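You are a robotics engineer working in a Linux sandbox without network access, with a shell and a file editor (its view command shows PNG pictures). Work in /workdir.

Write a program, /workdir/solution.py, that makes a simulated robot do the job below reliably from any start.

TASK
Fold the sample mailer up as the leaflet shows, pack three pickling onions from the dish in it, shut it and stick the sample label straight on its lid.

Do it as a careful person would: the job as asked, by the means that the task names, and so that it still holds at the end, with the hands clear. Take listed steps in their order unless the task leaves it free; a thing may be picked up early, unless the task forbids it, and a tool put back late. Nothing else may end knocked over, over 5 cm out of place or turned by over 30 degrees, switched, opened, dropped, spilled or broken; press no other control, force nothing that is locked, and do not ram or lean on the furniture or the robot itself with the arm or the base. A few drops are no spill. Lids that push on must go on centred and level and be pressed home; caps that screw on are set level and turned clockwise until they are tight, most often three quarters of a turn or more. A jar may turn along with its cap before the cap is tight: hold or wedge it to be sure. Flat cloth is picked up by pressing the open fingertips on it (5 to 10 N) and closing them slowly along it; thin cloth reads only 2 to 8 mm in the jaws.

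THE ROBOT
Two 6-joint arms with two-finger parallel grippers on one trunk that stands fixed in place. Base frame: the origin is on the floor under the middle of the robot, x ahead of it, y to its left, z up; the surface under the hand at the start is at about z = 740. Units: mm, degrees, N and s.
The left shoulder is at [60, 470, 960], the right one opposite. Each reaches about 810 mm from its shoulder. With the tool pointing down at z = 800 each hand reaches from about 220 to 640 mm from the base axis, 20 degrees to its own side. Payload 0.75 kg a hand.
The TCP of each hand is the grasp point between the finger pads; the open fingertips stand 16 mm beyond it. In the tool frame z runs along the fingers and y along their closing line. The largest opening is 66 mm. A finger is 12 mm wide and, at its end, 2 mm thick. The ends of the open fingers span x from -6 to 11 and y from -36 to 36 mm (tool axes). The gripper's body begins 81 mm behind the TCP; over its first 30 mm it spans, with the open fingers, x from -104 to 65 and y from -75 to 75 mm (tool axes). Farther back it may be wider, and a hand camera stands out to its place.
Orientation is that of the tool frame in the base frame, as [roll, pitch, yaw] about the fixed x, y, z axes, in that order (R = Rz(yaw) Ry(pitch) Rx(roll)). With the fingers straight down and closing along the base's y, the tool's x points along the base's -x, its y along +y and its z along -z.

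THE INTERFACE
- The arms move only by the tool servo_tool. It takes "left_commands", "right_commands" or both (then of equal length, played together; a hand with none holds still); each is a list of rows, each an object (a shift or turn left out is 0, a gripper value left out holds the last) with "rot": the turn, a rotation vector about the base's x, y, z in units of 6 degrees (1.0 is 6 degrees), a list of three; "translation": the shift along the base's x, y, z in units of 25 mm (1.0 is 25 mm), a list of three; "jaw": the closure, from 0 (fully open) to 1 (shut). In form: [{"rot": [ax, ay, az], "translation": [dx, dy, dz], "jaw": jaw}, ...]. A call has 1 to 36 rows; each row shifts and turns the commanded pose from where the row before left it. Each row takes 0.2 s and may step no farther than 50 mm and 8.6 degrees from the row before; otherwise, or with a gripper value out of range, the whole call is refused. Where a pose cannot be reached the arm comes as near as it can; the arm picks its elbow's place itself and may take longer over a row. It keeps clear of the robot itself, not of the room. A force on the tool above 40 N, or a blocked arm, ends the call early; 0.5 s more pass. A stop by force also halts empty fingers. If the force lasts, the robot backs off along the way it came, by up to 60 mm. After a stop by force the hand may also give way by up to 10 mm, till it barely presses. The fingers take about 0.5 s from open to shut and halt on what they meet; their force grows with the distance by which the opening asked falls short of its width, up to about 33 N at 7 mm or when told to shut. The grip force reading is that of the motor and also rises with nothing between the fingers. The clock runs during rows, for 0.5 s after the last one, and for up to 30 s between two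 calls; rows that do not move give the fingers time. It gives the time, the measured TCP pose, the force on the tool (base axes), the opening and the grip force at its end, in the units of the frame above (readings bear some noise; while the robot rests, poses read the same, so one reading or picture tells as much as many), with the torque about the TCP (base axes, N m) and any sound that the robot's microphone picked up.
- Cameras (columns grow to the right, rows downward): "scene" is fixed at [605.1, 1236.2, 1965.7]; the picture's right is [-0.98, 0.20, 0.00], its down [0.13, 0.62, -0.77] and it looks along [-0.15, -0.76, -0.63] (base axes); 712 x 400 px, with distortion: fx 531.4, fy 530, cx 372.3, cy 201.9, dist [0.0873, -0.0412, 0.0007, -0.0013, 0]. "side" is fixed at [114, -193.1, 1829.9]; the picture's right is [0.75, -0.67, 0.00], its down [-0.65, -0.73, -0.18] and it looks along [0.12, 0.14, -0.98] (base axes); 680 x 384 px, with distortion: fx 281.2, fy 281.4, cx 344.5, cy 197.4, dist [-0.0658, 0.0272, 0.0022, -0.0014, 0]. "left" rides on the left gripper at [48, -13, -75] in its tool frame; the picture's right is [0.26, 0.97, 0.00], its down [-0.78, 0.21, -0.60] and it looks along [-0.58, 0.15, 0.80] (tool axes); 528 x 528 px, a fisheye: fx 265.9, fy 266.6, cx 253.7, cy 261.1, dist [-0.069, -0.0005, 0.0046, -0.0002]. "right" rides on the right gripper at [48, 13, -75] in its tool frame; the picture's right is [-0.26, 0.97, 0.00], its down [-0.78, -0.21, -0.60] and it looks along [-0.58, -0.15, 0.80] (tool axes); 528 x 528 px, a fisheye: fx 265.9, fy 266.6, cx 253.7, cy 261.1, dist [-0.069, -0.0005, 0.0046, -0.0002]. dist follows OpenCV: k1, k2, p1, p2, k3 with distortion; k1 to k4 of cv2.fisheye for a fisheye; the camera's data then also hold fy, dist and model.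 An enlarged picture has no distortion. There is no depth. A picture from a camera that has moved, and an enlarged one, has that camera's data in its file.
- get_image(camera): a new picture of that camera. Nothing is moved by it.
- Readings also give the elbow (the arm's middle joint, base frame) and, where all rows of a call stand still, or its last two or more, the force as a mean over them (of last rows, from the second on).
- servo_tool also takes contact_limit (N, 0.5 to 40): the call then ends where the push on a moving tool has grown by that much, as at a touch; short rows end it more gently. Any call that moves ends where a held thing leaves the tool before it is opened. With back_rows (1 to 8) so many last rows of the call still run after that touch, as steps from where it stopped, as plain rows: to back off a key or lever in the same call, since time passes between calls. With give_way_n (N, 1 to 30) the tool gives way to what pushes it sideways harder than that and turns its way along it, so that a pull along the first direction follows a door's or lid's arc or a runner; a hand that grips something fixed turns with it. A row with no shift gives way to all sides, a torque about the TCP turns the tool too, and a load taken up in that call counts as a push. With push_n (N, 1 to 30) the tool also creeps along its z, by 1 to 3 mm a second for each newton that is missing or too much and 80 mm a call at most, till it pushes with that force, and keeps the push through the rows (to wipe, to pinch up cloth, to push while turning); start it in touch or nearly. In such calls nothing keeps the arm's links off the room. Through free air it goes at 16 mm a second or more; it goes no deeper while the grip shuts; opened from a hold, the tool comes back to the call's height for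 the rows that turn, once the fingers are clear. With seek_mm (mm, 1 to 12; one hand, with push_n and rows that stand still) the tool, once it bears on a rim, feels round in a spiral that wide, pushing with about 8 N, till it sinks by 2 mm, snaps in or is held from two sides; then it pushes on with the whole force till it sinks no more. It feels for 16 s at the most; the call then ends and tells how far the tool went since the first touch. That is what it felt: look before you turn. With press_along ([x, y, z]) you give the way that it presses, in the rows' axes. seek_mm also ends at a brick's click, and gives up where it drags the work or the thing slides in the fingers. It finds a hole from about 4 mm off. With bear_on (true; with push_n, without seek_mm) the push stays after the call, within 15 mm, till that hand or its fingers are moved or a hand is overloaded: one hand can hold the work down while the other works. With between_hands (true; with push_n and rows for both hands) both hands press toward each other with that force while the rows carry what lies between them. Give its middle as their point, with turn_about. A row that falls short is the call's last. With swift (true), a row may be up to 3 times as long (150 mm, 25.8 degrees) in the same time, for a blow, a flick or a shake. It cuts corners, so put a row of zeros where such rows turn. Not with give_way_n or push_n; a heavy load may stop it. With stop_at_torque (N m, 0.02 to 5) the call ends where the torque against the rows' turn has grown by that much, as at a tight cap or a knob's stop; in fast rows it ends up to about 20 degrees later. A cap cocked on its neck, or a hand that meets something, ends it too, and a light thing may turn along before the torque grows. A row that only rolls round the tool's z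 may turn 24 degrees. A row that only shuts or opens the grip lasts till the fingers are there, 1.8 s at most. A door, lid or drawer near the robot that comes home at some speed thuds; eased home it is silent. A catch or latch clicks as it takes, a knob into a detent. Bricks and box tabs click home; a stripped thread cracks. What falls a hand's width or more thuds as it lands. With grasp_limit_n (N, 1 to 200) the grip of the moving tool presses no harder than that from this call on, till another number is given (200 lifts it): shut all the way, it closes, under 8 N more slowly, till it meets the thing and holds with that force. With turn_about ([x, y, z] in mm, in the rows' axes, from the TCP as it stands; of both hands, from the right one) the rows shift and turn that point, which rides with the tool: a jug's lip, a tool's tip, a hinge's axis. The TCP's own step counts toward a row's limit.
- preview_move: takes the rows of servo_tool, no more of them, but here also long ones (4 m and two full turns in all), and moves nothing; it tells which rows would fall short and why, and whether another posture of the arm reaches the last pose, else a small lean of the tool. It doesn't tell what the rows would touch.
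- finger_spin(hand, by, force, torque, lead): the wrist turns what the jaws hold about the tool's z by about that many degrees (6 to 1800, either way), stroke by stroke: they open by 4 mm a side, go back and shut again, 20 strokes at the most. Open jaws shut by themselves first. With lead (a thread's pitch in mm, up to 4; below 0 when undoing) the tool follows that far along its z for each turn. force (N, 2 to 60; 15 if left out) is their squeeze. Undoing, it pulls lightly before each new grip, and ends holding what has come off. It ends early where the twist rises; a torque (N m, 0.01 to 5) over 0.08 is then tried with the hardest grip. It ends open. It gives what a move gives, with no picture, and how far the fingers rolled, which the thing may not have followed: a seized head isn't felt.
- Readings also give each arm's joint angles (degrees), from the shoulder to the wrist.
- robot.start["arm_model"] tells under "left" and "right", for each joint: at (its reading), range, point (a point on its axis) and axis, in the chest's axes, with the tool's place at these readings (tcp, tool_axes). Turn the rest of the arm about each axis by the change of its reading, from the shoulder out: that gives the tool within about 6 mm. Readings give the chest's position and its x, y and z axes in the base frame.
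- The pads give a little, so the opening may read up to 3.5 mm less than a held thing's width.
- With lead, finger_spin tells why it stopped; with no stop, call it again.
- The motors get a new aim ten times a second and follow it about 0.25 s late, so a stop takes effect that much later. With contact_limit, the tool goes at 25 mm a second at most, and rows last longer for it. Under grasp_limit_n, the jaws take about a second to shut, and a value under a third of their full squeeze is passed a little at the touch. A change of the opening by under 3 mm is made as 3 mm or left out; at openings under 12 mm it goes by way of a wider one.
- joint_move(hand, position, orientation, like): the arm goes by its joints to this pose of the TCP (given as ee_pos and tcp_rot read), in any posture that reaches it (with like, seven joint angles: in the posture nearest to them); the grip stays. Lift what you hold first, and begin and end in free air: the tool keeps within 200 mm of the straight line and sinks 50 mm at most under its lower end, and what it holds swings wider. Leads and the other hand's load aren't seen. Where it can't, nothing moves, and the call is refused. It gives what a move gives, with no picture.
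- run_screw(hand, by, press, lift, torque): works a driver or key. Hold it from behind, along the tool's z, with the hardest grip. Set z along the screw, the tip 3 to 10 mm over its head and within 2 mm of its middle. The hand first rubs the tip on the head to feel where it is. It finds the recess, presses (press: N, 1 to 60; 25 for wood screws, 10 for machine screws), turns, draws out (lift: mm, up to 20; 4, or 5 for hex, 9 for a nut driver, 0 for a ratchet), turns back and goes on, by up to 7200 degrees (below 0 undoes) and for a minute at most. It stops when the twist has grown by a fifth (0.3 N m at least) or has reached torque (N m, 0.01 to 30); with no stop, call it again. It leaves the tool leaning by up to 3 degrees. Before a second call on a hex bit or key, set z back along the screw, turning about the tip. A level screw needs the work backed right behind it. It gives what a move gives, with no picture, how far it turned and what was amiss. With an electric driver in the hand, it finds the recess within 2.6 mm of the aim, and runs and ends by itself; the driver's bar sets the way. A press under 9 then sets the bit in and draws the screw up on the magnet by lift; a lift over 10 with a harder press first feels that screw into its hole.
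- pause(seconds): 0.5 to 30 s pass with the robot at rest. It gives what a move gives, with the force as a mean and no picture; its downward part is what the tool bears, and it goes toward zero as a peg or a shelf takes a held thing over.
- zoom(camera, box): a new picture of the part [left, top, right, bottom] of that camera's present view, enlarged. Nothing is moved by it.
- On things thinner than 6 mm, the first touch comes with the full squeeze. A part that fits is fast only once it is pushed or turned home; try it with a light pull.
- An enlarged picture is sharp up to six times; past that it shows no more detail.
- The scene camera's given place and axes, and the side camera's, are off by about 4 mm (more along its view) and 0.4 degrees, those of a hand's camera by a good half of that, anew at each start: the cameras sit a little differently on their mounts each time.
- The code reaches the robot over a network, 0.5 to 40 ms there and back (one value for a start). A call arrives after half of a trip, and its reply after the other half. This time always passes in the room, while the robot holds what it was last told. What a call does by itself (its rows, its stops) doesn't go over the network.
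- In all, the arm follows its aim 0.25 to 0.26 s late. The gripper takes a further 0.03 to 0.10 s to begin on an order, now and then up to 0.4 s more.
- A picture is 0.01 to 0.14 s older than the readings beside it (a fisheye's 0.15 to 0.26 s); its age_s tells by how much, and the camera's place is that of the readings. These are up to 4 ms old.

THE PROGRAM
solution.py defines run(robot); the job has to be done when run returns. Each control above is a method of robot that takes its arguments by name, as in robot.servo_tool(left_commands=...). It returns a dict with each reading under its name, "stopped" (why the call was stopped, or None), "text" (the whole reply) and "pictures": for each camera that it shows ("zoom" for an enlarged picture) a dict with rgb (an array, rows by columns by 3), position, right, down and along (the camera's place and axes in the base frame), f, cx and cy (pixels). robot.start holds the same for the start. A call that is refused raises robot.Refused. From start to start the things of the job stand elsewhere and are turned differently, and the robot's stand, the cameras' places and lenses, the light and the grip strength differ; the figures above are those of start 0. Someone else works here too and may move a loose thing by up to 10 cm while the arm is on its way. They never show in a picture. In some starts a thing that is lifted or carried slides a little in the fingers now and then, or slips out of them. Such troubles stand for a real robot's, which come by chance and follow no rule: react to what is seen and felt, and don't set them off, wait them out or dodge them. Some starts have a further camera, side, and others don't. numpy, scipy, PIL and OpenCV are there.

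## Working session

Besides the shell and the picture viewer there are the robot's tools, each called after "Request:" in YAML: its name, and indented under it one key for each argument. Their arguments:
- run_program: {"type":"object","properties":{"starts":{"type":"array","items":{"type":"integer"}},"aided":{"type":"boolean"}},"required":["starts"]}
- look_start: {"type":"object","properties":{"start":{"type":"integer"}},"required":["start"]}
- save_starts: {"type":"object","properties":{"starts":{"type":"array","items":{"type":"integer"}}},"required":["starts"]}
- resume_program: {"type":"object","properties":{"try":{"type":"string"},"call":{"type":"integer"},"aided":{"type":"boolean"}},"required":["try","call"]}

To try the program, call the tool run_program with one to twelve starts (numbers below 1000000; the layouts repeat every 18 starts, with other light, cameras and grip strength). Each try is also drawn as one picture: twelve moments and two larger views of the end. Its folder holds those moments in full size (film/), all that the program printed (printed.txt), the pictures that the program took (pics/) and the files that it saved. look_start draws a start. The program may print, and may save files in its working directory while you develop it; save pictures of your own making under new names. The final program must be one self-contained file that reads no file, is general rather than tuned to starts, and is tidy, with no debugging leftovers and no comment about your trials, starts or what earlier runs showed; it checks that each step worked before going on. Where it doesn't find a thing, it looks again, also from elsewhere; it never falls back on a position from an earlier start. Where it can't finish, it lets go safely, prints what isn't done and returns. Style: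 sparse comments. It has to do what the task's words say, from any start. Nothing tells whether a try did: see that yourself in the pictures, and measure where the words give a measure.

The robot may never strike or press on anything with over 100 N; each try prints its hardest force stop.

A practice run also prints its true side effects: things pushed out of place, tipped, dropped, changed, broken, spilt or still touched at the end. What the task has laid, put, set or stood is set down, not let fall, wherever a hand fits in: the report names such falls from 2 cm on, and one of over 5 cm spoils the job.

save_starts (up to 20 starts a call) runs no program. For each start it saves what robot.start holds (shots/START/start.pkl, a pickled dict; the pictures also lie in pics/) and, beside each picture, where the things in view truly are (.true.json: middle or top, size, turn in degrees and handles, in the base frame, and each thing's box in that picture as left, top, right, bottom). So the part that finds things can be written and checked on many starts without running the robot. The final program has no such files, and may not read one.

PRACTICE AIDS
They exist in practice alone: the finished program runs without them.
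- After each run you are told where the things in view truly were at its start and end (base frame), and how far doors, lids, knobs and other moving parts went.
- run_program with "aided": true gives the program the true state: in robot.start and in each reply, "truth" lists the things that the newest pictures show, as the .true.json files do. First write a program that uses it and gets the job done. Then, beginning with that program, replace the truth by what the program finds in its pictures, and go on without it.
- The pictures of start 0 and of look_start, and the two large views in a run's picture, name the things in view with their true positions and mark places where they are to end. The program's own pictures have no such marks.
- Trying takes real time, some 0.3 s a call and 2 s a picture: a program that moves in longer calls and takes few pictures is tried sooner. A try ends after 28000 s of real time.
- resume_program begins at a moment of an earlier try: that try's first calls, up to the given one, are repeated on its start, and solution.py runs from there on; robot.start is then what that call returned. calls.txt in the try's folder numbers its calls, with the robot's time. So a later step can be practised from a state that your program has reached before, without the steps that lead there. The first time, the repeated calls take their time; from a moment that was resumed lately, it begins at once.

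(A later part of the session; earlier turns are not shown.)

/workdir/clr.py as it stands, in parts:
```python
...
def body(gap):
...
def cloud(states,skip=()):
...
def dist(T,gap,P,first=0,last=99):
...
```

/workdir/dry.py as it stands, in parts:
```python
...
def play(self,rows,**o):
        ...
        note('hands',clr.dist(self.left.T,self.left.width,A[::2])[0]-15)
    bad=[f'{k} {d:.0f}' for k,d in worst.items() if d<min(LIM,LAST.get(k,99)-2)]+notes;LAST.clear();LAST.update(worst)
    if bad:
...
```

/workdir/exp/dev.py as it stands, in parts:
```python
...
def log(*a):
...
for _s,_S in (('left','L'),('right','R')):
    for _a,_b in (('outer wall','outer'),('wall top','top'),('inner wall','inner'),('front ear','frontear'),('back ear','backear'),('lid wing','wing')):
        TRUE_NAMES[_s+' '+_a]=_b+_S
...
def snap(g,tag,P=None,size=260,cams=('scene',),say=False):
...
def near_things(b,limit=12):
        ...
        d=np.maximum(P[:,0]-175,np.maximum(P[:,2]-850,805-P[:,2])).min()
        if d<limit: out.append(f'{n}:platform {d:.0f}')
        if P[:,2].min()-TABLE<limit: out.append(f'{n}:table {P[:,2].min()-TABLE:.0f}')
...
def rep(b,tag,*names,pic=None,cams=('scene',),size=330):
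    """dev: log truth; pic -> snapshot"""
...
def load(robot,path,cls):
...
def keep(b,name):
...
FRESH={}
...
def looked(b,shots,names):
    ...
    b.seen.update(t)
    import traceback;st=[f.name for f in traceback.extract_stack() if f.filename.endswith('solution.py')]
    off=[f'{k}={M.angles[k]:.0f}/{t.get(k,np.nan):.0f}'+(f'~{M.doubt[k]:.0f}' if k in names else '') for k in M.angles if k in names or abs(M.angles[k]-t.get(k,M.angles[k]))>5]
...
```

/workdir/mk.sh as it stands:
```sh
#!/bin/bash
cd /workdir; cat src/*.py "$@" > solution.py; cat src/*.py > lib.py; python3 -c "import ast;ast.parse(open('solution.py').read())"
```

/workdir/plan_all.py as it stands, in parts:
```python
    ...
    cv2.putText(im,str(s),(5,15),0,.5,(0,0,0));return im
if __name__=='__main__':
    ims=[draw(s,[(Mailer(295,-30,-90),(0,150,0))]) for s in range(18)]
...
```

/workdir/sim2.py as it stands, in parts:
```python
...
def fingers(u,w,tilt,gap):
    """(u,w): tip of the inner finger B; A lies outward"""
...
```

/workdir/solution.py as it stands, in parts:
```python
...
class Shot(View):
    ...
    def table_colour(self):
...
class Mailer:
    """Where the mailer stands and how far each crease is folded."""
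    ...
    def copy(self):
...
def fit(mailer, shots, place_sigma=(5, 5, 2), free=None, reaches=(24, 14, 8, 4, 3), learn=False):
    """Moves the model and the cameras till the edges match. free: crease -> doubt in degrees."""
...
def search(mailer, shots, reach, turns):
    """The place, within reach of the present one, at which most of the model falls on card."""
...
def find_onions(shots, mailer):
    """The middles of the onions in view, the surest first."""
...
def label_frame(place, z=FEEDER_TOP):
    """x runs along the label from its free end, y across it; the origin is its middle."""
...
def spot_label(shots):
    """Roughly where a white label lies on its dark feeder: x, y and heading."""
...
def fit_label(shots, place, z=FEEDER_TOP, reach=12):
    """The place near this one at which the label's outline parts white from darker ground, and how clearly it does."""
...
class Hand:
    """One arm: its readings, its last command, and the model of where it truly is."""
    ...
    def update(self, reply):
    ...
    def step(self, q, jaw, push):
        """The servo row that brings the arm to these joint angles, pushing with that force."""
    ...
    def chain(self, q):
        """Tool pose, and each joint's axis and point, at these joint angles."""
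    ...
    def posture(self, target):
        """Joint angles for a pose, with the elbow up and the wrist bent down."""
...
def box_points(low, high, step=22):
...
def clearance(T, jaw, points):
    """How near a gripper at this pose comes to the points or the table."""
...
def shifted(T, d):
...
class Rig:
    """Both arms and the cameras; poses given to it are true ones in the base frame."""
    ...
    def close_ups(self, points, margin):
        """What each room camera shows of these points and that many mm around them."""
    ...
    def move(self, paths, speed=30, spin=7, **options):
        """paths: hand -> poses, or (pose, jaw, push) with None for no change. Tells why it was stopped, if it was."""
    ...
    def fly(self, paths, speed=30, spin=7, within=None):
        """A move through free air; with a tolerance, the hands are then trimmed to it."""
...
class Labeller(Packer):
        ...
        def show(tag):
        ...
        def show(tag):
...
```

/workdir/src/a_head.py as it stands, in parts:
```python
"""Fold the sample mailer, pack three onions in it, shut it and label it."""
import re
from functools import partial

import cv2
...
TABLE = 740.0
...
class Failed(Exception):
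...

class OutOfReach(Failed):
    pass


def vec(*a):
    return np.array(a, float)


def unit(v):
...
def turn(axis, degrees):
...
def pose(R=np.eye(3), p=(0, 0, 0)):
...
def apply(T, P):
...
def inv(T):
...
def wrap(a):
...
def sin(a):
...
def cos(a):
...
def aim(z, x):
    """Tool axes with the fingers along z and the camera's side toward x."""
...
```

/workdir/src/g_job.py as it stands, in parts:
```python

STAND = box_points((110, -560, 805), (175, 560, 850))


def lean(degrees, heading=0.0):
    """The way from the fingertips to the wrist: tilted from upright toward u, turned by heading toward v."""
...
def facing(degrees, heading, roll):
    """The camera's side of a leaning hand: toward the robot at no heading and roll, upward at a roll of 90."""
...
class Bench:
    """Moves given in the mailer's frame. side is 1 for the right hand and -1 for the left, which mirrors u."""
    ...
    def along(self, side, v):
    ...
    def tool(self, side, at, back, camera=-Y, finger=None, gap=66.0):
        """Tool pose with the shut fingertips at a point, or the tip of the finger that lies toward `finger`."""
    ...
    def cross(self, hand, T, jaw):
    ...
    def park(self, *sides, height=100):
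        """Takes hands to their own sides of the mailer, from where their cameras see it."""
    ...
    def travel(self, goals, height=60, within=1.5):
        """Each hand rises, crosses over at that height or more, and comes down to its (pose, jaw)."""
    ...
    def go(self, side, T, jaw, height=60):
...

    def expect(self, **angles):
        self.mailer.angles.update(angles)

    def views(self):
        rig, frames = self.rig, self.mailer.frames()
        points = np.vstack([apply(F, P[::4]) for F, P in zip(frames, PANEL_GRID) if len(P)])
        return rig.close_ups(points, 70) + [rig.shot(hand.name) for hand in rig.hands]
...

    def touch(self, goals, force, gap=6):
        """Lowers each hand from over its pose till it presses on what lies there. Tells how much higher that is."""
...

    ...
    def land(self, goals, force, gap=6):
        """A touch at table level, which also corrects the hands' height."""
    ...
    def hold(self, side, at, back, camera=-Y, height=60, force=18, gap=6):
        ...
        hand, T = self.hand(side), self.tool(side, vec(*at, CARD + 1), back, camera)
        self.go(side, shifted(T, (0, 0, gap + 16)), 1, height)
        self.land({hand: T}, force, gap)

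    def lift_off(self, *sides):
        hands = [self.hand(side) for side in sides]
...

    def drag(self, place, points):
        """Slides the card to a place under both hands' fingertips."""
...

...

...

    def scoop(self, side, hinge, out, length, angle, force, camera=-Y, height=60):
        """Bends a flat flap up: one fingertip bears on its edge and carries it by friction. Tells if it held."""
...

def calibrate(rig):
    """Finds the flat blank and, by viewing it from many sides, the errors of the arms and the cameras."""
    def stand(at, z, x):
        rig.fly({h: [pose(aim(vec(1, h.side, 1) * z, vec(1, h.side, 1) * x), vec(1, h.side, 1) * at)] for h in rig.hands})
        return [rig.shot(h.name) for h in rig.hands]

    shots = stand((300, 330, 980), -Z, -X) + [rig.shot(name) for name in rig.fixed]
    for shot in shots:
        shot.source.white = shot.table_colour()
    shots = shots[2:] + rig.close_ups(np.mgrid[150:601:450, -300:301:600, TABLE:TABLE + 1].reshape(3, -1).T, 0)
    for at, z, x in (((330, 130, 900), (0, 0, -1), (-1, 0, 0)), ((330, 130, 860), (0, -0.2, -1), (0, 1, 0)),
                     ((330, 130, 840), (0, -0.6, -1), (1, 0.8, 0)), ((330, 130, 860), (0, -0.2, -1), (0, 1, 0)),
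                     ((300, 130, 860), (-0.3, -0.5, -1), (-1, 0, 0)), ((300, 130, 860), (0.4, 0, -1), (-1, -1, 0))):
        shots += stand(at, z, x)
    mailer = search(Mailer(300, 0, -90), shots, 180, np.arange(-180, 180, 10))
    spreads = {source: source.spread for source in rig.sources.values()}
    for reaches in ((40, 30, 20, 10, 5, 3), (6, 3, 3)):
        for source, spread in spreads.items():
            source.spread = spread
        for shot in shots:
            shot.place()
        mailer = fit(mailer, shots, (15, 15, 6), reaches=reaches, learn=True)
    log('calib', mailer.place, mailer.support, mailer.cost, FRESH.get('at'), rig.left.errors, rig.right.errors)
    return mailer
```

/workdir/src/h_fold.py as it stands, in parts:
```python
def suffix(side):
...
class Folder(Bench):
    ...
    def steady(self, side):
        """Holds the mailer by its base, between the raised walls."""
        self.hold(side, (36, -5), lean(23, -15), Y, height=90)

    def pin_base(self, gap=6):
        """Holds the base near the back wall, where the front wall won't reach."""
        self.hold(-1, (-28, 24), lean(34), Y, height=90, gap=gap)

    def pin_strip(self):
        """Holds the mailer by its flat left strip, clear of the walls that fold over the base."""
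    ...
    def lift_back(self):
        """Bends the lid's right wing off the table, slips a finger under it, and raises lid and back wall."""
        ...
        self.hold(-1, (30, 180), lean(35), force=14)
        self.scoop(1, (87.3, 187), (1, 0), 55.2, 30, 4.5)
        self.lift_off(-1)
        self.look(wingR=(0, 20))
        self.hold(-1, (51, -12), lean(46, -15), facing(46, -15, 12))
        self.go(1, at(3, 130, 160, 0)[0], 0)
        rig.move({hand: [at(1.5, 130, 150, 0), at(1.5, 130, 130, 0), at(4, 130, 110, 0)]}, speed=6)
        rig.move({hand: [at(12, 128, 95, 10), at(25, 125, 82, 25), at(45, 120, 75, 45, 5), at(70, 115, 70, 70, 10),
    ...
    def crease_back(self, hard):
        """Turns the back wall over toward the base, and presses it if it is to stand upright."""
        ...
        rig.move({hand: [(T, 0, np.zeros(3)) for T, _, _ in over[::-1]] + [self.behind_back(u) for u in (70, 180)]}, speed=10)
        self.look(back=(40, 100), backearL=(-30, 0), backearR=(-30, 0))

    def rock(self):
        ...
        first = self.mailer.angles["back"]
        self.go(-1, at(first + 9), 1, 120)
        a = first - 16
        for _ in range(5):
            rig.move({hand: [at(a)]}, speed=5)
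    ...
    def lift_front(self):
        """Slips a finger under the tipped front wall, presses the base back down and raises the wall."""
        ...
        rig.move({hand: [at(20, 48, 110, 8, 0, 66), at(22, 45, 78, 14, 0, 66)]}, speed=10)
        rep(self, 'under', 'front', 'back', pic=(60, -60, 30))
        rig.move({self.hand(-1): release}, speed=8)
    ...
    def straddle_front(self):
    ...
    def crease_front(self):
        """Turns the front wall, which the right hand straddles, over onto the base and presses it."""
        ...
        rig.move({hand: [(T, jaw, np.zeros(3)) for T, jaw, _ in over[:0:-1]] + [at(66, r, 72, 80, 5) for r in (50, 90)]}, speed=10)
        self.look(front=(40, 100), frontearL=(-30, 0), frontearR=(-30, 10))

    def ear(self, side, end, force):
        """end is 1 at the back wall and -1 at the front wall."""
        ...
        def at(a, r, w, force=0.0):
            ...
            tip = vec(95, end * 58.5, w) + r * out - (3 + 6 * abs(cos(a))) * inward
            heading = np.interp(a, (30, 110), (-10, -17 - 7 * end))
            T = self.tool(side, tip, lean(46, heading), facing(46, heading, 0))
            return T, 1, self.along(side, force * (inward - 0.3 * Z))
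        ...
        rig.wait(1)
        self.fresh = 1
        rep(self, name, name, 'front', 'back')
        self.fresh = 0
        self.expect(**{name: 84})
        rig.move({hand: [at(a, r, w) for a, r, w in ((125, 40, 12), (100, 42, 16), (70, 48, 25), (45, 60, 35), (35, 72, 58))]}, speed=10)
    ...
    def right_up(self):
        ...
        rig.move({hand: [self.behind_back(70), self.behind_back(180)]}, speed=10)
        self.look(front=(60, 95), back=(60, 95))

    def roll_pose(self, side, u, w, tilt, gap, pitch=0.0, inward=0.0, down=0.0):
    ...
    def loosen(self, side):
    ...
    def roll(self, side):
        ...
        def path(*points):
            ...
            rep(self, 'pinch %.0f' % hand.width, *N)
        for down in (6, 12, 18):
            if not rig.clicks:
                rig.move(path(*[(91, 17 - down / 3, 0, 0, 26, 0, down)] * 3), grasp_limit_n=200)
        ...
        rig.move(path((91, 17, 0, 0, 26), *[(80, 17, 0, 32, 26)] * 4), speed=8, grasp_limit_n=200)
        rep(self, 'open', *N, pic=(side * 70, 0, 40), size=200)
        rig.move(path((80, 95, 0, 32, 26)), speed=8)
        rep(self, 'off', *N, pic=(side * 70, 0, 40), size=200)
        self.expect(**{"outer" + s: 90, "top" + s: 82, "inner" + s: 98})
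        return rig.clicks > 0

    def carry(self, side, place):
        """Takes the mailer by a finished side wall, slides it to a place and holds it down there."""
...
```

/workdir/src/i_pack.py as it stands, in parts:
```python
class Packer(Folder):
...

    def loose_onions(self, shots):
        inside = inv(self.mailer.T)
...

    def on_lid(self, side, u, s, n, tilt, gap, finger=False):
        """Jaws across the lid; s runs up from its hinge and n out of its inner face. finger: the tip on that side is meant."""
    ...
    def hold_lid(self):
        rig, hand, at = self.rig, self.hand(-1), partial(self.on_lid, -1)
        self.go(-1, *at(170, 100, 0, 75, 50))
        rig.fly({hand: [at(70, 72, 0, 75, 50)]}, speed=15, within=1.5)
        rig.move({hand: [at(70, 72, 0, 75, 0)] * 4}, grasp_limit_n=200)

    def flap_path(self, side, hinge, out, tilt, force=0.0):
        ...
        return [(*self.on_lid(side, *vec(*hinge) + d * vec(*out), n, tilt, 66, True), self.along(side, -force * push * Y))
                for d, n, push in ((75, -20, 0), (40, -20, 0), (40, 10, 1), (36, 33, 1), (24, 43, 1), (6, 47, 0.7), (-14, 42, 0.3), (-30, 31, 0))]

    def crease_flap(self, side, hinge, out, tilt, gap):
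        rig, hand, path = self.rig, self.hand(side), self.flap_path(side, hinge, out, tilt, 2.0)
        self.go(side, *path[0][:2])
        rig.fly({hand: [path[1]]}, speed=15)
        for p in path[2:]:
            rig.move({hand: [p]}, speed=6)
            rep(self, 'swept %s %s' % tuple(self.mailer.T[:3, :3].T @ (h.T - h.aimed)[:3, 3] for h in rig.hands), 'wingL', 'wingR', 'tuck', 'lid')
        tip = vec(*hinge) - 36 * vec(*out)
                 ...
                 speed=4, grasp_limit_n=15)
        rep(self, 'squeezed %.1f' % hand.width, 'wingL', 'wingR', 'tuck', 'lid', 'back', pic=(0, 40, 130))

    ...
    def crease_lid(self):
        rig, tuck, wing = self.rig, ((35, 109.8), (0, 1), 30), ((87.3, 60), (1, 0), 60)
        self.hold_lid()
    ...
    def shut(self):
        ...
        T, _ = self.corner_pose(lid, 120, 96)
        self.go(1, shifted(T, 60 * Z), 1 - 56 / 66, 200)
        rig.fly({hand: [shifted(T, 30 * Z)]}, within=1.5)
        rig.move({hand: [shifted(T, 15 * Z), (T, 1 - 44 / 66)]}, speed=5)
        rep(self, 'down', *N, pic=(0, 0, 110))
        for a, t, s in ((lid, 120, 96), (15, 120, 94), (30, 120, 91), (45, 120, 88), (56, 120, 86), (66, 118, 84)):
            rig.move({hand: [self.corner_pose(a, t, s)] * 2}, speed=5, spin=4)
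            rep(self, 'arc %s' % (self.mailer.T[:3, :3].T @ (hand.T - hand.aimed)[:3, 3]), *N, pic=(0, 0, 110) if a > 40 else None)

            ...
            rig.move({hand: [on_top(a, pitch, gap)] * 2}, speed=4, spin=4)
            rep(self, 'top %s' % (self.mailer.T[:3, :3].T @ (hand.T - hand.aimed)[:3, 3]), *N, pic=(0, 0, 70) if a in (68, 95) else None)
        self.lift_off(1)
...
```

```bash
cd /workdir; cp -r src src_ctx6; python3 - <<'E'
import re
def sub(path,a,b,n=1):
    s=open(path).read();assert s.count(a)>=1,(path,a);open(path,'w').write(s.replace(a,b) if n==0 else s.replace(a,b,n))
G='src/g_job.py'
sub(G,'''STAND = box_points((110, -560, 805), (175, 560, 850))
''','''BOUNDS = np.vstack([box_points((110, -560, 805), (175, 560, 850)), box_points((620, -200, 740), (640, 200, 950))])

# For each stage: the mailer's x, the y within the arms' reach, and the room (from v, to v, width) to its left and right.
ROOM = {
    "back": (295, (-65, 55), [(-65, 65, 242)], [(-65, 65, 250), (100, 300, 305)]),
    "front": (380, (-65, 50), [(-65, 65, 242)], [(-160, -40, 297), (-50, 150, 280)]),
    "earsL": (380, (-70, 50), [(-150, 100, 250)], [(-65, 65, 245)]),
    "earsR": (380, (-65, 50), [(-65, 65, 242)], [(-150, 100, 285)]),
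    "sideL": (380, (-70, 35), [(-65, 65, 260)], [(-65, 65, 245)]),
    "sideR": (385, (0, 90), [(-65, 65, 160)], [(-65, 65, 330)]),
    "box": (380, (-40, -15), [], []),
}
''')
sub(G,"[STAND]","[BOUNDS]")
sub(G,'''    def expect(self, **angles):
        self.mailer.angles.update(angles)
''','''    def expect(self, **angles):
        self.mailer.angles.update(angles)

    def angle(self, *names):
        return min(self.mailer.angles[name] for name in names)
''')
sub(G,'''    def touch(self, goals, force, gap=6):''','''    def confirm(self):
        """A last look before a hand takes hold of the loose mailer."""
        if self.look() > 12:
            raise Moved("the mailer has been moved")

    def touch(self, goals, force, gap=6):''')
sub(G,'''        self.go(side, shifted(T, (0, 0, gap + 16)), 1, height)
        self.land''','''        self.go(side, shifted(T, (0, 0, gap + 16)), 1, height)
        if gap < 10:
            self.confirm()
        self.land''')
s=open(G).read()
a=s.index("    def drag(");b=s.index("    def scoop(")
s=s[:a]+'''    def drag(self, place, point):
        """Slides the card to a place under both hands' fingertips."""
        def tools():
            R = self.mailer.T[:3, :3].T
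            return {self.hand(s): self.tool(s, vec(*point), R @ lean(25, -90 * s) * (s, 1, 1), R @ -X * (s, 1, 1)) for s in (1, -1)}

        self.travel({h: (shifted(T, (0, 0, 22)), 1) for h, T in tools().items()})
        self.confirm()
        self.land(tools(), 9)
        first, paths = self.mailer.place, {h: [] for h in self.rig.hands}
        last = tools()
        for t in np.linspace(0.2, 1, 5):
            self.mailer.place = first + (place - first) * t * 1.2
            for h, T in tools().items():
                paths[h].append((T, None, -9 * Z + 3 * unit(T[:3, 3] - last[h][:3, 3] + 1e-6)))
            last = tools()
        self.mailer.place = place
        self.rig.move(paths, speed=16, spin=5)
        self.lift_off(1, -1)

    def lane(self, stage):
        """The place for a stage between the dish and the feeder, and how far off it the mailer may be."""
        x, reach, left, right = ROOM[stage]

        def free(name, side, bands):
            P = self.around[name]
            return min([(side * P[(P[:, 0] > x + a) & (P[:, 0] < x + b), 1]).min(initial=900) - width for a, b, width in bands], default=900)

        low, high = np.clip([-free("feeder", -1, right), free("dish", 1, left)], *reach)
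        y = (low + high) / 2 if low < high else 0.75 * low + 0.25 * high
        return vec(x, y, -90), vec(10, max(5, (high - low) / 2), 4)

    def bring(self, stage):
        """Slides the mailer to where there is room for a stage."""
        for tried in range(6):
            place, within = self.lane(stage)
            log("bring", stage, place, within)
            if np.all(np.abs(self.mailer.place - place) <= within * (1 + 0.2 * tried)):
                return
            if self.angle("lid") > 80:
                self.drag(place, (60, 0, 68))
            elif self.angle("outerL") > 80:
                self.carry(place)
                self.let_go()
            else:
                self.drag(place, (112, 88, 4) if self.angle("back") < 10 else (150, -5, 4))
            self.park(1, -1, height=70)
            self.look()
        raise Failed("the mailer won't slide to where it can be worked on")

'''+s[b:]
a=s.index("def calibrate(rig):")
s=s[:a]+'''def calibrate(rig):
    """Finds the flat blank and, by viewing it from many sides, the errors of the arms and the cameras."""
    def stand(at, z=-Z, x=-X):
        rig.fly({h: [pose(aim(vec(1, h.side, 1) * z, vec(1, h.side, 1) * x), vec(1, h.side, 1) * at)] for h in rig.hands})
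        return [rig.shot(h.name) for h in rig.hands]

    def overview():
        return rig.close_ups(np.mgrid[150:601:450, -300:301:600, TABLE:TABLE + 1].reshape(3, -1).T, 0)

    wide = stand((330, 350, 960)) + [rig.shot(name) for name in rig.fixed]
    for shot in wide:
        shot.source.white = shot.table_colour()
    after = overview()
    for _ in range(3):
        shots = list(before := after)
        for at, z, x in (((330, 130, 900), (0, 0, -1), (-1, 0, 0)), ((330, 130, 860), (0, -0.2, -1), (0, 1, 0)),
                         ((330, 130, 840), (0, -0.6, -1), (1, 0.8, 0)), ((330, 130, 860), (0, -0.2, -1), (0, 1, 0)),
                         ((300, 130, 860), (-0.3, -0.5, -1), (-1, 0, 0)), ((300, 130, 860), (0.4, 0, -1), (-1, -1, 0))):
            shots += stand(at, z, x)
        stand((330, 350, 960))
        after = overview()
        changed = sum(np.sum((a.card > 0.8) & (b.clear > 0.8)) for a, b in zip(before, after)) / sum(a.card.sum() for a in before)
        log("changed %.4f" % changed)
        if changed < 0.01:
            break
    mailer = search(Mailer(300, 0, -90), shots, 180, np.arange(-180, 180, 10))
    spreads = {source: source.spread for source in rig.sources.values()}
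    for reaches in ((40, 30, 20, 10, 5, 3), (6, 3, 3)):
        for source, spread in spreads.items():
            source.spread = spread
        for shot in shots:
            shot.place()
        mailer = fit(mailer, shots, (15, 15, 6), reaches=reaches, learn=True)
    log('calib', mailer.place, mailer.support, mailer.cost, FRESH.get('at'), rig.left.errors, rig.right.errors)
    if mailer.support < 300:
        raise Failed("the flat mailer is not to be seen")
    return mailer
'''
open(G,'w').write(s)
sub('src/a_head.py','''class OutOfReach(Failed):
    pass
''','''class OutOfReach(Failed):
    pass


class Moved(Failed):
    pass
''')

H='src/h_fold.py'
sub(H,"lean(23, -15), Y, height=90","lean(23, -15), vec(0.15, 1, 0), height=90")
sub(H,"lean(34), Y, height=90","lean(34), vec(0.25, 1, 0), height=90")
sub(H,'''        self.scoop(1, (87.3, 187), (1, 0), 55.2, 30, 4.5)
        self.lift_off(-1)
        self.look(wingR=(0, 20))
''','''        for v in (187, 184, 190):
            self.scoop(1, (87.3, v), (1, 0), 55.2, 30, 4.5)
            self.look(wingR=(0, 20))
            if self.angle("wingR") > 4.5:
                break
        self.lift_off(-1)
''')
sub(H,'''        self.lift_off(-1)
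        self.look(back=(0, 70))
''','''        self.lift_off(-1)
        self.look(back=(0, 70))
        if self.angle("back") < 30:
            raise Failed("the finger missed the lid")
''')
sub(H,'''        self.look(back=(40, 100), backearL=(-30, 0), backearR=(-30, 0))
''','')
sub(H,'''        self.go(-1, at(first + 9), 1, 120)
''','''        self.go(-1, at(first + 9), 1, 120)
        self.confirm()
''')
sub(H,'''        self.look(front=(40, 100), frontearL=(-30, 0), frontearR=(-30, 10))
''','')
sub(H,'''            heading = np.interp(a, (30, 110), (-10, -17 - 7 * end))
            T = self.tool(side, tip, lean(46, heading), facing(46, heading, 0))''','''            tilt, heading = np.interp(a, (0, 55), (37, 46)), np.interp(a, (30, 110), (-10, -17 - 7 * end))
            T = self.tool(side, tip, lean(tilt, heading), facing(tilt, heading, 0))''')
sub(H,'''        self.look(front=(60, 95), back=(60, 95))
''','')
sub(H,'''        for down in (6, 12, 18):
            if not rig.clicks:''','''        for down in (6, 10, 13, 16, 19, 22):
            if not rig.clicks and np.linalg.norm(hand.force) < 31:''')
sub(H,"        return rig.clicks > 0\n","")
s=open(H).read();a=s.index("    def carry(")
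s=s[:a]+'''    def carry(self, place):
        """Takes the mailer by its finished left wall and slides it to a place."""
        rig, hand = self.rig, self.hand(-1)
        self.go(-1, *self.roll_pose(-1, 74, 90, 0, 40, 26)[:2], 110)
        self.confirm()
        rig.fly({hand: [self.roll_pose(-1, 74, 30, 0, 40, 26)]}, within=1.5)
        rig.move({hand: [self.roll_pose(-1, 92, 30, 0, 4, 26)] * 5}, grasp_limit_n=15)
        self.slide(place)

    def slide(self, place):
        self.mailer.place = place
        self.rig.fly({self.hand(-1): [self.roll_pose(-1, 92, 30, 0, 4, 26)]}, speed=15, within=1.5)

    def let_go(self):
        rig, hand = self.rig, self.hand(-1)
        rig.move({hand: [(hand.aimed, None, np.zeros(3))] + [self.roll_pose(-1, 74, 30, 0, 40, 26)] * 3}, grasp_limit_n=200)
        rig.fly({hand: [self.roll_pose(-1, 74, 95, 0, 40, 26)]})
'''
open(H,'w').write(s)

I='src/i_pack.py'
s=open(I).read();a=s.index("    def loose_onions(");b=s.index("    def on_lid(")
s=s[:a]+'''    def onions(self, shots):
        """The onions in view: those outside the mailer, and (in its frame) those in it."""
        found = [(p, apply(inv(self.mailer.T), p)) for p in find_onions(shots, self.mailer)]
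        return [p for p, q in found if np.any(np.abs(q[:2]) > (100, 60))], [q for _, q in found if np.all(np.abs(q[:2]) < (85, 50))]

    def find_dish(self, least):
        """Looks for loose onions, from further places while fewer than that many show. The dish lies along their row."""
        rig, hand = self.rig, self.hand(-1)
        for at in ((330, 330, 950), (420, 280, 960), (300, 420, 940), (330, 120, 980)):
            self.go(-1, pose(aim(-Z, -X), at), 0)
            loose = self.onions([rig.shot(name) for name in (hand.name, *rig.fixed)])[0]
            if len(loose) >= least:
                break
        if len(loose) >= 3:
            middle = np.mean(loose[:3], 0)
            self.row = np.linalg.svd(loose[:3] - middle)[2][0]
            dish = pose(np.column_stack([self.row, np.cross(Z, self.row), Z]), (*middle[:2], TABLE))
            self.around["dish"] = apply(dish, box_points((-122, -47, 0), (122, 47, 18), 10))
        self.around["onions"] = np.reshape([p + box_points((-18, -18, -18), (18, 18, 22)) for p in loose], (-1, 3))
        log("onions", loose)
        return loose

    def grasp_pose(self, middle):
        """A hand over an onion, pitched as it will be in the mailer, with its camera on a side that the arm allows."""
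        for side in (-1, 1):
            hand = self.hand(side)
            for across in (self.row, np.cross(Z, self.row)):
                for camera in sorted((np.cross(Z, across), np.cross(across, Z)), key=lambda d: d @ vec(1, side, 0)):
                    T = pose(aim(camera * sin(20) - Z * cos(20), camera), middle + 4 * Z)
                    with suppress(OutOfReach):
                        if min(hand.posture(shifted(T, up * Z))[4] for up in (0, 90)) > 15 and clearance(T, 0, BOUNDS) > 5:
                            return side, T
        raise OutOfReach("an onion lies out of reach")

    def pick(self, middle):
        """Takes up an onion, following it if it has been moved. Tells which hand has it."""
        rig = self.rig
        for _ in range(3):
            side, T = self.grasp_pose(middle)
            hand = self.hand(side)
            self.go(side, shifted(T, 75 * Z), 0.1, 100)
            near = self.onions([rig.shot(hand.name)])[0]
            if not near:
                raise Moved("an onion has been moved")
            middle, last = min(near, key=lambda p: np.linalg.norm(p - middle)), middle
            log("onion", last, middle, [t['centre'] for t in rig.robot.get_image(camera=hand.name).get('truth', []) if t['name'] == 'pickling onion'])
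            if np.linalg.norm(middle - last) < 20:
                break
        T = shifted(T, middle - last)
        rig.fly({hand: [shifted(T, -40 * T[:3, 2])]}, within=1.5)
        rig.move({hand: [T]}, speed=10)
        rig.move({hand: [(T, 1)] * 8}, grasp_limit_n=8)
        log("grip", hand.width, rig.reply['left_grasp_force'], (hand.T - T)[:3, 3])
        rig.move({hand: [shifted(T, 80 * Z)]}, speed=16)
        if not 28 < hand.width < 56:
            raise Failed("an onion was missed")
        return side

    def put(self, side, u, v):
        """Sets the onion in a hand on the mailer's floor."""
        rig, hand = self.rig, self.hand(side)
        for _ in range(3):
            T = self.tool(side, vec(side * u, v, 14), turn(X, 20) @ lean(-side * u / 4.5), Y)
            self.go(side, shifted(T, 85 * Z), 1, 105)
            if self.look() < 6:
                break
        if not 28 < hand.width < 56:
            raise Failed("an onion slipped")
        rig.fly({hand: [shifted(T, 12 * Z)]}, speed=12, within=2)
        rig.move({hand: [T]}, speed=4)
        rep(self, 'set %s' % (hand.T - T)[:3, 3])
        rig.move({hand: [(hand.aimed, 1 - min(hand.width + 11, 66) / 66)] * 4}, grasp_limit_n=200)
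        rig.move({hand: [shifted(T, 85 * Z)]}, speed=12)
        self.packed = self.onions([rig.shot(hand.name)])[1]
        log("packed", self.packed)

'''+s[b:]
open(I,'w').write(s)
sub('src/a_head.py',"import re\n","import re\nfrom contextlib import suppress\n")
sub(I,'''        self.go(-1, *at(170, 100, 0, 75, 50))
''','''        self.go(-1, *at(170, 100, 0, 75, 50))
        self.confirm()
''')
sub(I,"((75, -20, 0), (40, -20, 0), (40, 10, 1), (36, 33, 1), (24, 43, 1), (6, 47, 0.7), (-14, 42, 0.3), (-30, 31, 0))","((75, -20, 0), (40, -20, 0), (40, 10, 1), (36, 33, 1), (26, 44, 1), (8, 48, 0.7), (-14, 42, 0.3), (-30, 31, 0))")
sub(I,'''self.flap_path(side, hinge, out, tilt, 2.0)''','''self.flap_path(side, hinge, out, tilt, 2.5)''')
sub(I,'''        for p in path[2:]:
            rig.move({hand: [p]}, speed=6)
''','''        holder = self.hand(-side)
        for T, jaw, push in path[2:]:
            rig.move({hand: [(T, jaw, push)], holder: [(holder.aimed, None, -push)]}, speed=6)
''')
sub(I,"((35, 109.8), (0, 1), 30)","((15, 109.8), (0, 1), 30)")
sub(I,'''        self.go(1, shifted(T, 60 * Z), 1 - 56 / 66, 200)
''','''        self.go(1, shifted(T, 60 * Z), 1 - 56 / 66, 200)
        self.confirm()
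''')
sub(I,", *N, pic=(0, 0, 110))",", *N)");sub(I,", pic=(0, 0, 110) if a > 40 else None","");sub(I,"pic=(0, 0, 70) if a in (68, 95) else None","pic=(0, 0, 70) if a in (68,) else None")
sub(H,", pic=(60, -60, 30)","",0);sub(H,"        rep(self, 'open', *N, pic=(side * 70, 0, 40), size=200)\n","");sub(H,", pic=(side * 70, 0, 40), size=200","",0)
sub(I,", pic=(0, 40, 130)","")
sub(H,"        self.fresh = 1\n","");sub(H,"        self.fresh = 0\n","")
E
cat > src/j_label.py <<'E'


LID_TOP = 67.5


class Labeller(Packer):
    """The label: its free end is curled up between upright fingers, then it is laid on the lid."""

    def find_label(self):
        """Where the label lies on its feeder."""
        rig, hand = self.rig, self.hand(1)
        for at in ((340, -385, 940), (400, -330, 980), (300, -440, 960)):
            self.go(1, pose(aim(-Z, -X), at), 0)
            shots = [rig.shot(hand.name)]
            if (place := spot_label(shots)) is not None:
                place, clear = fit_label(shots, place)
                log("label", place, round(clear, 2))
                if clear > 0.2:
                    self.around["feeder"] = apply(label_frame(place, TABLE), box_points((-22, -60, 0), (99, 60, 76), 10))
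                    return place
        raise Failed("there is no label on the feeder")

    def take_label(self):
        rig, hand = self.rig, self.hand(1)
        place = self.find_label()
        self.go(1, label_frame(place) @ pose(aim(-Z, -Y), (10, 45, 60)), 0)
        place, clear = fit_label([rig.shot(hand.name)], place, reach=6)
        log("label", place, round(clear, 2))
        if clear < 0.2:
            raise Moved("the label has been moved")
        L = label_frame(place)

        def at(along, up, gap=66.0, tilt=8):
            """The tip of the finger on the robot's side, measured from the label's free end."""
            R = aim(-lean(-tilt), -Y)
            return L @ pose(R, vec(along - 45, 0, up) - R @ (2, -np.sign(R[0, 1]) * gap / 2, 16)), 1 - gap / 66

        self.go(1, *at(-5, 20), 100)
        self.land({hand: at(-5, -9.2)[0]}, 3)
        rig.move({hand: [(*at(-4, -8), np.zeros(3))] * 2}, speed=3)
        rig.move({hand: [at(1, -6), at(5, -2), at(11, 4), at(17, 9)]}, speed=2)
        label_state(self, 'curl', L)
        rig.move({hand: [at(17, 9, gap) for gap in (58, 50, 42, 34, 26, 18, 10, 0, 0, 0)]}, speed=4, grasp_limit_n=200)
        rig.move({hand: [at(40, 35, 0), at(85, 85, 0), at(95, 110, 0)]}, speed=4.5)
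        label_state(self, 'off', L)

    def lay_label(self, free=63):
        rig, hand, holder = self.rig, self.hand(1), self.hand(-1)

        def at(v, w, slope=50, gap=0):
            """The lower fingertip, measured from where the label's far end is to lie."""
            return self.tool(1, vec(17, 41 + v, LID_TOP + w), lean(90 - slope, -90), X, -Y, gap), 1 - gap / 66

        for _ in range(3):
            self.go(1, *at(-free * cos(50), free * sin(50) + 20), 170)
            if self.look() < 6:
                break
        rig.fly({hand: [at(-free * cos(50), free * sin(50) + 4)]}, within=1)
        rig.move({hand: [at(-(free - 1.5) * cos(a), (free - 1.5) * sin(a)) for a in (46, 46, 35, 22, 8, 8)]}, speed=3)
        label_state(self, 'lay', self.mailer.T)
        T = self.tool(-1, vec(-12, 24, LID_TOP), lean(52, 15), facing(52, 15, 90))
        self.go(-1, shifted(T, 22 * Z), 1, 120)
        self.touch({holder: T}, 6)
        rig.move({hand: [at(1.5 - free, 7, 50, gap) for gap in (7, 14, 20, 20)]})
        rig.move({hand: [at(-20 - free, 8, 50, 20), at(-38 - free, 8, 52, 20)]}, speed=3)
        label_state(self, 'pulled', self.mailer.T)
        self.lift_off(1, -1)

    def label_on_lid(self):
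        """The label's place on the lid (u, v and its turn from straight), if it is there."""
        rig, T = self.rig, self.mailer.T
        self.go(1, self.tool(1, vec(45, 0, 140), lean(10), -X), 1, 140)
        place, clear = fit_label([rig.shot("right")], vec(*apply(T, (17, 0, 0))[:2], self.mailer.place[2] + 90), TABLE + LID_TOP, 20)
        found = vec(*apply(inv(T), (*place[:2], TABLE))[:2], place[2] - self.mailer.place[2] - 90)
        log("on lid", found, round(clear, 2))
        return found if clear > 0.25 else None

    def smooth_label(self, u, v):
        """Wipes the label down from end to end while the other hand holds the lid."""
        rig, hand = self.rig, self.hand(1)

        def at(along):
            return self.tool(1, vec(u, v + along, LID_TOP), lean(25, -20), facing(25, -20, 0))

        T = self.tool(-1, vec(55, 0, LID_TOP), lean(25))
        self.travel({hand: (shifted(at(39), 20 * Z), 1), self.hand(-1): (shifted(T, 20 * Z), 1)}, 120)
        self.confirm()
        self.touch({self.hand(-1): T}, 9)
        height = self.touch({hand: at(39)}, 4)[0]
        rig.move({hand: [(shifted(at(along), height * Z), 1, self.along(1, vec(0, -2, -4))) for along in (35, -45)]}, speed=5)
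        label_state(self, 'wiped', self.mailer.T)
        self.lift_off(1, -1)
E
cat > src/k_run.py <<'E'


class Job(Labeller):
    """The steps in their order, each repeated till it is seen to have worked."""

    def __init__(self, rig, mailer):
        super().__init__(rig, mailer)
        self.row, self.packed, self.label = X, [], None

    def withdraw(self, let_go):
        """Takes both hands clear; after a mishap they first let go and back off along their fingers."""
        for hand in self.rig.hands:
            if let_go:
                jaw, T = max(0, 1 - (hand.width + 16) / 66), hand.aimed
                with suppress(OutOfReach):
                    self.rig.move({hand: [(T, jaw, np.zeros(3))] * 3 + [shifted(T, 10 * Z - 45 * T[:3, 2])]}, speed=8, grasp_limit_n=200)
            elif hand.push.any():
                self.lift_off(-hand.side)
        self.park(1, -1)

    def attempt(self, step, done, enough=None, tries=3, **ranges):
        """Runs a step and looks, with the creases that it works on anywhere in their ranges."""
        moved = 0
        while tries and not done():
            trouble = None
            mark(self, step)
            try:
                step()
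            except Failed as error:
                trouble = error
                log("TROUBLE", error, trace())
            self.withdraw(trouble)
            self.look(**ranges)
            moved += isinstance(trouble, Moved)
            tries -= not isinstance(trouble, Moved) or moved > 3
        if not (enough or done)():
            raise Failed(trouble or "it did not hold")

    def survey(self):
        if len(self.find_dish(3)) < 3:
            raise Failed("three onions are not to be seen")
        self.find_label()
        self.park(1, -1)
        self.look()

    def raise_back(self):
        self.bring("back")
        if self.angle("back") < 30:
            self.lift_back()
        self.pin_strip()
        self.crease_back(False)

    def raise_front(self):
        self.bring("front")
        if self.angle("front") < 40:
            self.lift_front()
        else:
            self.pin_base()
            self.straddle_front()
        self.crease_front()

    def square_back(self):
        self.bring("front")
        self.pin_strip()
        self.crease_back(True)

    def ears(self, side):
        self.bring("ears" + suffix(side))
        self.steady(-side)
        for end, name in ((-1, "frontear"), (1, "backear")):
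            if (angle := self.angle(name + suffix(side))) < 78:
                self.ear(side, end, 3 if angle < 50 else 5)

    def square_walls(self):
        self.bring("earsR")
        self.steady(-1)
        self.right_up()

    def side_wall(self, side):
        s = suffix(side)
        if side < 0:
            self.bring("sideL")
            self.steady(1)
        else:
            self.carry(self.lane("sideR")[0])
            self.rig.move({self.hand(-1): [(self.hand(-1).aimed, 1, -14 * Z)] * 2}, grasp_limit_n=200)
            self.look()
        if self.angle("outer" + s) < 30:
            self.loosen(side)
        self.roll(side)
        if side > 0:
            self.slide(self.lane("box")[0])
            self.let_go()

    def fold(self):
        at_least = lambda least, *names: lambda: self.angle(*names) >= least
        self.attempt(self.raise_back, at_least(52, "back"), back=(0, 90), backearL=(-30, 0), backearR=(-30, 0))
        self.attempt(self.raise_front, at_least(83, "front"), at_least(76, "front"), 4,
                     front=(0, 100), back=(30, 90), frontearL=(-30, 0), frontearR=(-30, 10))
        self.attempt(self.square_back, at_least(83, "back"), at_least(76, "back"), back=(40, 100), backearL=(-30, 0), backearR=(-30, 0))
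        walls = {"front": (60, 95), "back": (60, 95)}
        for side in (-1, 1):
            names = [end + "ear" + suffix(side) for end in ("front", "back")]
            self.attempt(partial(self.ears, side), at_least(78, *names), at_least(70, *names), **walls, **dict.fromkeys(names, (0, 100)))
        self.attempt(self.square_walls, at_least(83, *walls), at_least(70, *walls), 2, **walls)
        for side in (-1, 1):
            outer, top, inner = (name + suffix(side) for name in ("outer", "top", "inner"))
            self.attempt(partial(self.side_wall, side), at_least(84, outer), **{outer: (0, 95), inner: (0, 110), top: (0, 90)})

    def pack_one(self):
        self.bring("box")
        loose = self.find_dish(3 - len(self.packed))
        if not loose:
            raise Failed("no more onions are to be seen")
        u, v = max(((-42, 14), (42, 14), (0, -8), (0, 24), (-42, -20), (42, -20)),
                   key=lambda spot: min([np.linalg.norm(p[:2] - spot) for p in self.packed] + [48]))
        self.put(self.pick(min(loose, key=lambda p: p[1])), u, v)

    def pack(self):
        self.attempt(self.pack_one, lambda: len(self.packed) >= 3, tries=7)

    def fold_flaps(self):
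        self.bring("box")
        self.crease_lid()

    def lower_lid(self):
        self.bring("box")
        self.shut()

    def close(self):
        flaps = ("wingL", "wingR", "tuck")
        self.attempt(self.fold_flaps, lambda: self.angle(*flaps) > 62, lid=(-10, 40), **dict.fromkeys(flaps, (0, 110)))
        self.attempt(self.lower_lid, lambda: self.angle("lid") > 85, lid=(0, 95))

    def place_label(self):
        self.bring("box")
        self.take_label()
        self.lay_label()
        self.park(1, -1, height=120)
        self.look()
        self.label = self.label_on_lid()

    def stick(self):
        self.attempt(self.place_label, lambda: self.label is not None)
        self.smooth_label(*self.label[:2])


def run(robot):
    rig = Rig(robot)
    job, todo = Job(rig, None), ["folding the mailer", "packing the onions", "shutting the lid", "sticking on the label"]
    begin(job)
    try:
        job.mailer = calibrate(rig)
        job.survey()
        for stage in (job.fold, job.pack, job.close, job.stick):
            stage()
            todo.pop(0)
        job.withdraw(False)
    except (Failed, robot.Refused) as error:
        log("GAVE UP", error, trace())
        print(f"Not done: {', '.join(todo) or 'clearing the hands'} ({error}).")
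        with suppress(Failed, robot.Refused):
            if job.mailer:
                job.withdraw(True)
    finish(job)
E
cat >> exp/dev.py <<'E'
def trace():
    import traceback,sys
    return '>'.join(f.name for f in traceback.extract_tb(sys.exc_info()[2])[1:])
def begin(b): b.rig.views=b.rig.robot.start['pictures'];b.seen={}
def mark(b,step):
    name=getattr(step,'__name__',None) or step.func.__name__+suffix(step.args[0])
    b.n=getattr(b,'n',0)+1;log('==',b.n,name);keep(b,'s%d'%b.n)
def finish(b):
    log('END t',b.rig.reply['time']);label_state(b,'end',b.mailer.T)
    log(b.seen);snap(b.rig,'end',apply(b.mailer.T,(0,0,50)),300,tuple(b.rig.fixed))
def label_state(b,tag,F):
    h=b.rig.right
    t=[t for c in ('right','left','scene') for t in b.rig.robot.get_image(camera=c).get('truth',[]) if t['name']=='sample label'][:1]
    log('  label',tag,F[:3,:3].T@(h.T-h.aimed)[:3,3],h.width,[(apply(inv(F),k['centre']),round(wrap(k['yaw']-np.degrees(np.arctan2(F[1,0],F[0,0])))),k['tilt'],k['foot_top_z']) for k in t],near_things(b))
E
cat > env.py <<'E'
"""kinematic dry run of the stages from scratch: python3 env.py stage x,y,yaw ... (LIM=n prints clearances)"""
import sys,os,pickle,traceback,numpy as np,clr
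import solution as S
from solution import *
START=pickle.load(open('/workdir/shots/7/start.pkl','rb'))
class Rob:
    start=START
    def get_image(self,**k): return {'truth':[]}
PTS=[];NOTE={};B=[];LAST={};LIM=float(os.environ.get('LIM',-99));ENV=os.environ.get('ENV')
SYNC=dict(wingR=12,innerL=30,innerR=30,tilt=17)
def play(self,rows,**o):
    b=B[0];n=len(next(iter(rows.values())));M=b.mailer;worst={}
    def note(k,d): worst[k]=min(worst.get(k,999),d)
    for h,p in rows.items():
        Q=np.array([h.goal]+[r[0] for r in p])
        NOTE['q6']=min(NOTE.get('q6',99),np.abs(Q[:,4]).min())
    if LIM>-99: C=clr.cloud([M.angles]);C=(apply(M.T,C[0]),C[1])
    for k in sorted(set(list(range(0,n,2))+[n-1])):
        for h,p in rows.items(): h.goal,h.jaw,h.push=p[k];h.q=h.goal.copy();h.read=h.chain(h.q)[0];h.width=66*(1-h.jaw)
        for h in self.hands:
            A=apply(h.T,clr.body(h.width)[3]);c=h.name[0]+':'
            note(c+'platform',np.maximum(A[:,0]-178,np.maximum(A[:,2]-850,805-A[:,2])).min());NOTE['plat']=min(NOTE.get('plat',99),worst[c+'platform'])
            if ENV: PTS.append(apply(inv(M.T),A[A[:,2]<TABLE+90]))
            if LIM>-99:
                d,part,i=clr.dist(h.T,h.width,C[0],0,4)
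                if part: note(c+part+'-'+C[1][i],d-1.5)
                note(c+'table',apply(h.T,clr.body(h.width)[4])[:,2].min()-743)
        if LIM>-99: note('hands',clr.dist(self.left.T,self.left.width,A[::2])[0]-15)
    bad=[f'{k} {d:.0f}' for k,d in worst.items() if d<min(LIM,LAST.get(k,99)-2)];LAST.clear();LAST.update(worst)
    if bad:
        st=[f for f in traceback.extract_stack() if f.filename.endswith('solution.py')]
        print('  !','>'.join(f.name for f in st[1:] if f.name not in('fly','move','swing','travel')),', '.join(bad))
def look(b,**k):
    b.mailer.angles.update({n:v for n,v in SYNC.items() if n in k and b.mailer.angles[n]<v});return 0
S.Bench.look=look;S.Rig.play=play;S.Rig.wait=lambda *a:None;S.Hand.learn_lag=lambda *a:None;S.Bench.bring=lambda *a:None
S.Bench.lane=lambda b,s:(b.mailer.place,0);S.Rig.shot=lambda *a:None;S.Packer.onions=lambda *a:([],[]);S.fit_label=lambda s,p,*a,**k:(p,1)
S.Bench.touch=lambda self,goals,force,gap=6:(self.rig.move({h:[(T,None,-force*Z)] for h,T in goals.items()}),[0]*len(goals))[1]
for n in('log','snap','rep','where','keep','label_state'): setattr(S,n,lambda *a,**k:None)
def bench(place,angles):
    g=Rig(Rob());b=Job(g,Mailer(*place,angles));B[:]=[b]
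    for s in(1,-1):
        h=b.hand(s);h.goal=h.q=h.posture(b.tool(s,vec(250,-25,130),Z));h.read=h.chain(h.q)[0]
    PTS.clear();NOTE.clear();LAST.clear();return b
W=dict(back=85,front=85,wingR=12);E_=dict(W,frontearL=84,frontearR=84,backearL=84,backearR=84)
SL=dict(E_,outerL=90,topL=81,innerL=99);TR=dict(SL,outerR=90,topR=81,innerR=99);FL=dict(TR,wingL=90,wingR=90,tuck=80);SH=dict(FL,lid=90,back=90,tuck=90)
def s_put(b):
    Hand.width=property(lambda s:40,lambda s,v:0)
    try:
        for p in((-42,14),(42,14),(0,-8)): b.put(-1,*p)
    finally: del Hand.width
def s_lay(b): b.lay_label();b.park(1,-1,height=120);b.label_on_lid();b.smooth_label(17,0)
STAGES=dict(back=(Job.raise_back,{}),front=(Job.raise_front,dict(back=62,wingR=12)),front2=(Job.raise_front,dict(back=62,wingR=12,front=78)),square=(Job.square_back,dict(W,back=58)),
 earsL=(lambda b:b.ears(-1),W),earsR=(lambda b:b.ears(1),dict(W,frontearL=84,backearL=84)),walls=(Job.square_walls,dict(E_,front=74,back=74)),sideL=(lambda b:b.side_wall(-1),E_),sideR=(lambda b:b.side_wall(1),SL),
 put=(s_put,TR),lid=(Job.fold_flaps,TR),shut=(Job.lower_lid,FL),lay=(s_lay,SH))
def trial(name,place):
    f,a=STAGES[name];b=bench(place,a)
    try: f(b);b.withdraw(False)
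    except Failed as e:
        tb=[t.name for t in traceback.extract_tb(sys.exc_info()[2])][1:];tb=[t for t in tb if t!='<lambda>']
        return 'X'+tb[1][:9]+('L' if 'left' in str(e) else 'R')
    return '%d/%d'%(NOTE['plat'],NOTE['q6'])
def envelope():
    P=np.vstack(PTS)
    for s in(-1,1):
        for hgt in(22,50,79):
            Q=P[(P[:,2]<hgt)&(s*P[:,0]>215)]
            if len(Q): print('   ',s,hgt,' '.join(f'{v}:{(s*Q[(Q[:,1]>=v)&(Q[:,1]<v+50),0]).max():.0f}' for v in range(-200,300,50) if ((Q[:,1]>=v)&(Q[:,1]<v+50)).any()))
LANE=dict(front2='front',square='front',walls='earsR',put='box',lid='box',shut='box',lay='box')
if __name__=='__main__':
    for name in [a for a in sys.argv[2:]] or STAGES:
        x,(lo,hi),_,_=ROOM[LANE.get(name,name)]
        if sys.argv[1]=='mid':
            print(name,trial(name,(x,(lo+hi)/2,-90)));ENV and envelope()
        else: print(f'{name:7}',' '.join(f'{trial(name,(x+dx,y,-90+a)):11}' for y in(lo-5,hi+5) for dx in(-10,10) for a in(-4,4)),flush=True)
E
./mk.sh exp/dev.py; LIM=5 python3 env.py mid; ENV=1 python3 env.py mid earsR
```

```text
  ! crease_back r:rail-wingR -2
back 16/16
front 24/18
  ! pin_base>hold>land l:cam-back 5
front2 43/26
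  ! crease_back r:rail-wingR -16
square 99/40
  ! ear l:rail-wingL -3
earsL 31/19
  ! ear r:rail-wingR -0
  ! ear r:rail-wingR -4
earsR 31/21
walls 22/23
  ! roll hands 4
  ! park>rise hands 3
sideL 72/18
sideR 84/21
put 37/51
  ! crease_lid>crease_flap r:rail-tuck -5
  ! crease_lid>crease_flap r:rail-tuck -10
lid 99/49
  ! shut r:rail-tuck 2
shut 46/21
  ! cross hands 4
lay 20/25
earsR 31/21
    1 50 -100:258 -50:263 0:263 50:261
    1 79 -150:262 -100:279 -50:284 0:284 50:280 100:255
```

```bash
cd /workdir; python3 env.py corners
```

```text
back    15/13       -1/6        Xlift_backL 18/7        15/24       -1/20       35/25       Xlift_backR
front   0/25        35/25       19/26       55/27       1/12        31/10       11/14       53/12      
front2  26/31       46/34       42/30       66/34       26/18       45/23       42/18       65/23      
square  99/44       96/35       99/46       99/38       96/43       97/35       99/45       99/38      
earsL   38/15       9/10        58/16       26/10       38/27       9/22        58/27       26/23      
earsR   9/23        38/28       26/24       58/28       9/12        38/17       26/12       58/18      
walls   11/18       20/16       25/18       37/17       11/23       20/19       25/26       37/21      
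sideL   54/18       67/22       74/20       80/24       54/14       67/12       74/15       80/14      
sideR   72/15       79/17       85/17       92/19       72/24       79/27       85/25       92/28      
put     26/53       26/56       46/55       46/58       26/45       26/49       46/46       46/50      
lid     97/50       92/43       99/51       Xcrease_liR 96/47       Xcrease_liR 99/48       Xcrease_liR
shut    38/23       42/16       51/22       55/16       38/26       42/20       51/26       55/20      
lay     12/22       12/25       24/24       24/27       12/25       12/27       24/27       24/29      
```

```bash
cd /workdir; sed -i 's/"box": (380, (-40, -15), \[\], \[\])/"box": (372, (-42, -26), [], [])/' src/g_job.py; sed -i 's/((15, 109.8), (0, 1), 30)/((22, 109.8), (0, 1), 30)/' src/i_pack.py; ./mk.sh exp/dev.py; python3 env.py corners put lid shut lay
for t in 46 41; do sed "s/np.interp(a, (0, 55), (37, 46))/np.interp(a, (0, 55), ($t, 46))/" -i solution.py; echo $t; ENV=1 LIM=8 python3 env.py mid earsR; ./mk.sh exp/dev.py; done
```

```text
put     23/53       23/56       38/55       38/57       23/46       23/51       38/48       38/52      
lid     89/50       85/42       99/51       99/44       88/48       86/44       99/49       Xcrease_liR
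shut    32/23       37/17       44/22       51/16       32/25       37/19       44/25       51/19      
lay     8/22        10/24       19/23       21/26       8/24        10/25       19/25       21/27      
46
  ! ear r:lump-wingR 8
  ! ear r:rail-wingR 7
  ! ear r:lump-wingR 7
earsR 29/21
    1 50 -150:255 -100:270 -50:273 0:270 50:273
    1 79 -150:287 -100:290 -50:296 0:296 50:290 100:234
41
  ! ear r:lump-wingR 8
  ! ear r:rail-wingR 1
  ! ear r:lump-wingR 7
earsR 30/21
    1 50 -150:253 -100:266 -50:269 0:269 50:262
    1 79 -150:275 -100:282 -50:287 0:308 50:311 100:267
```

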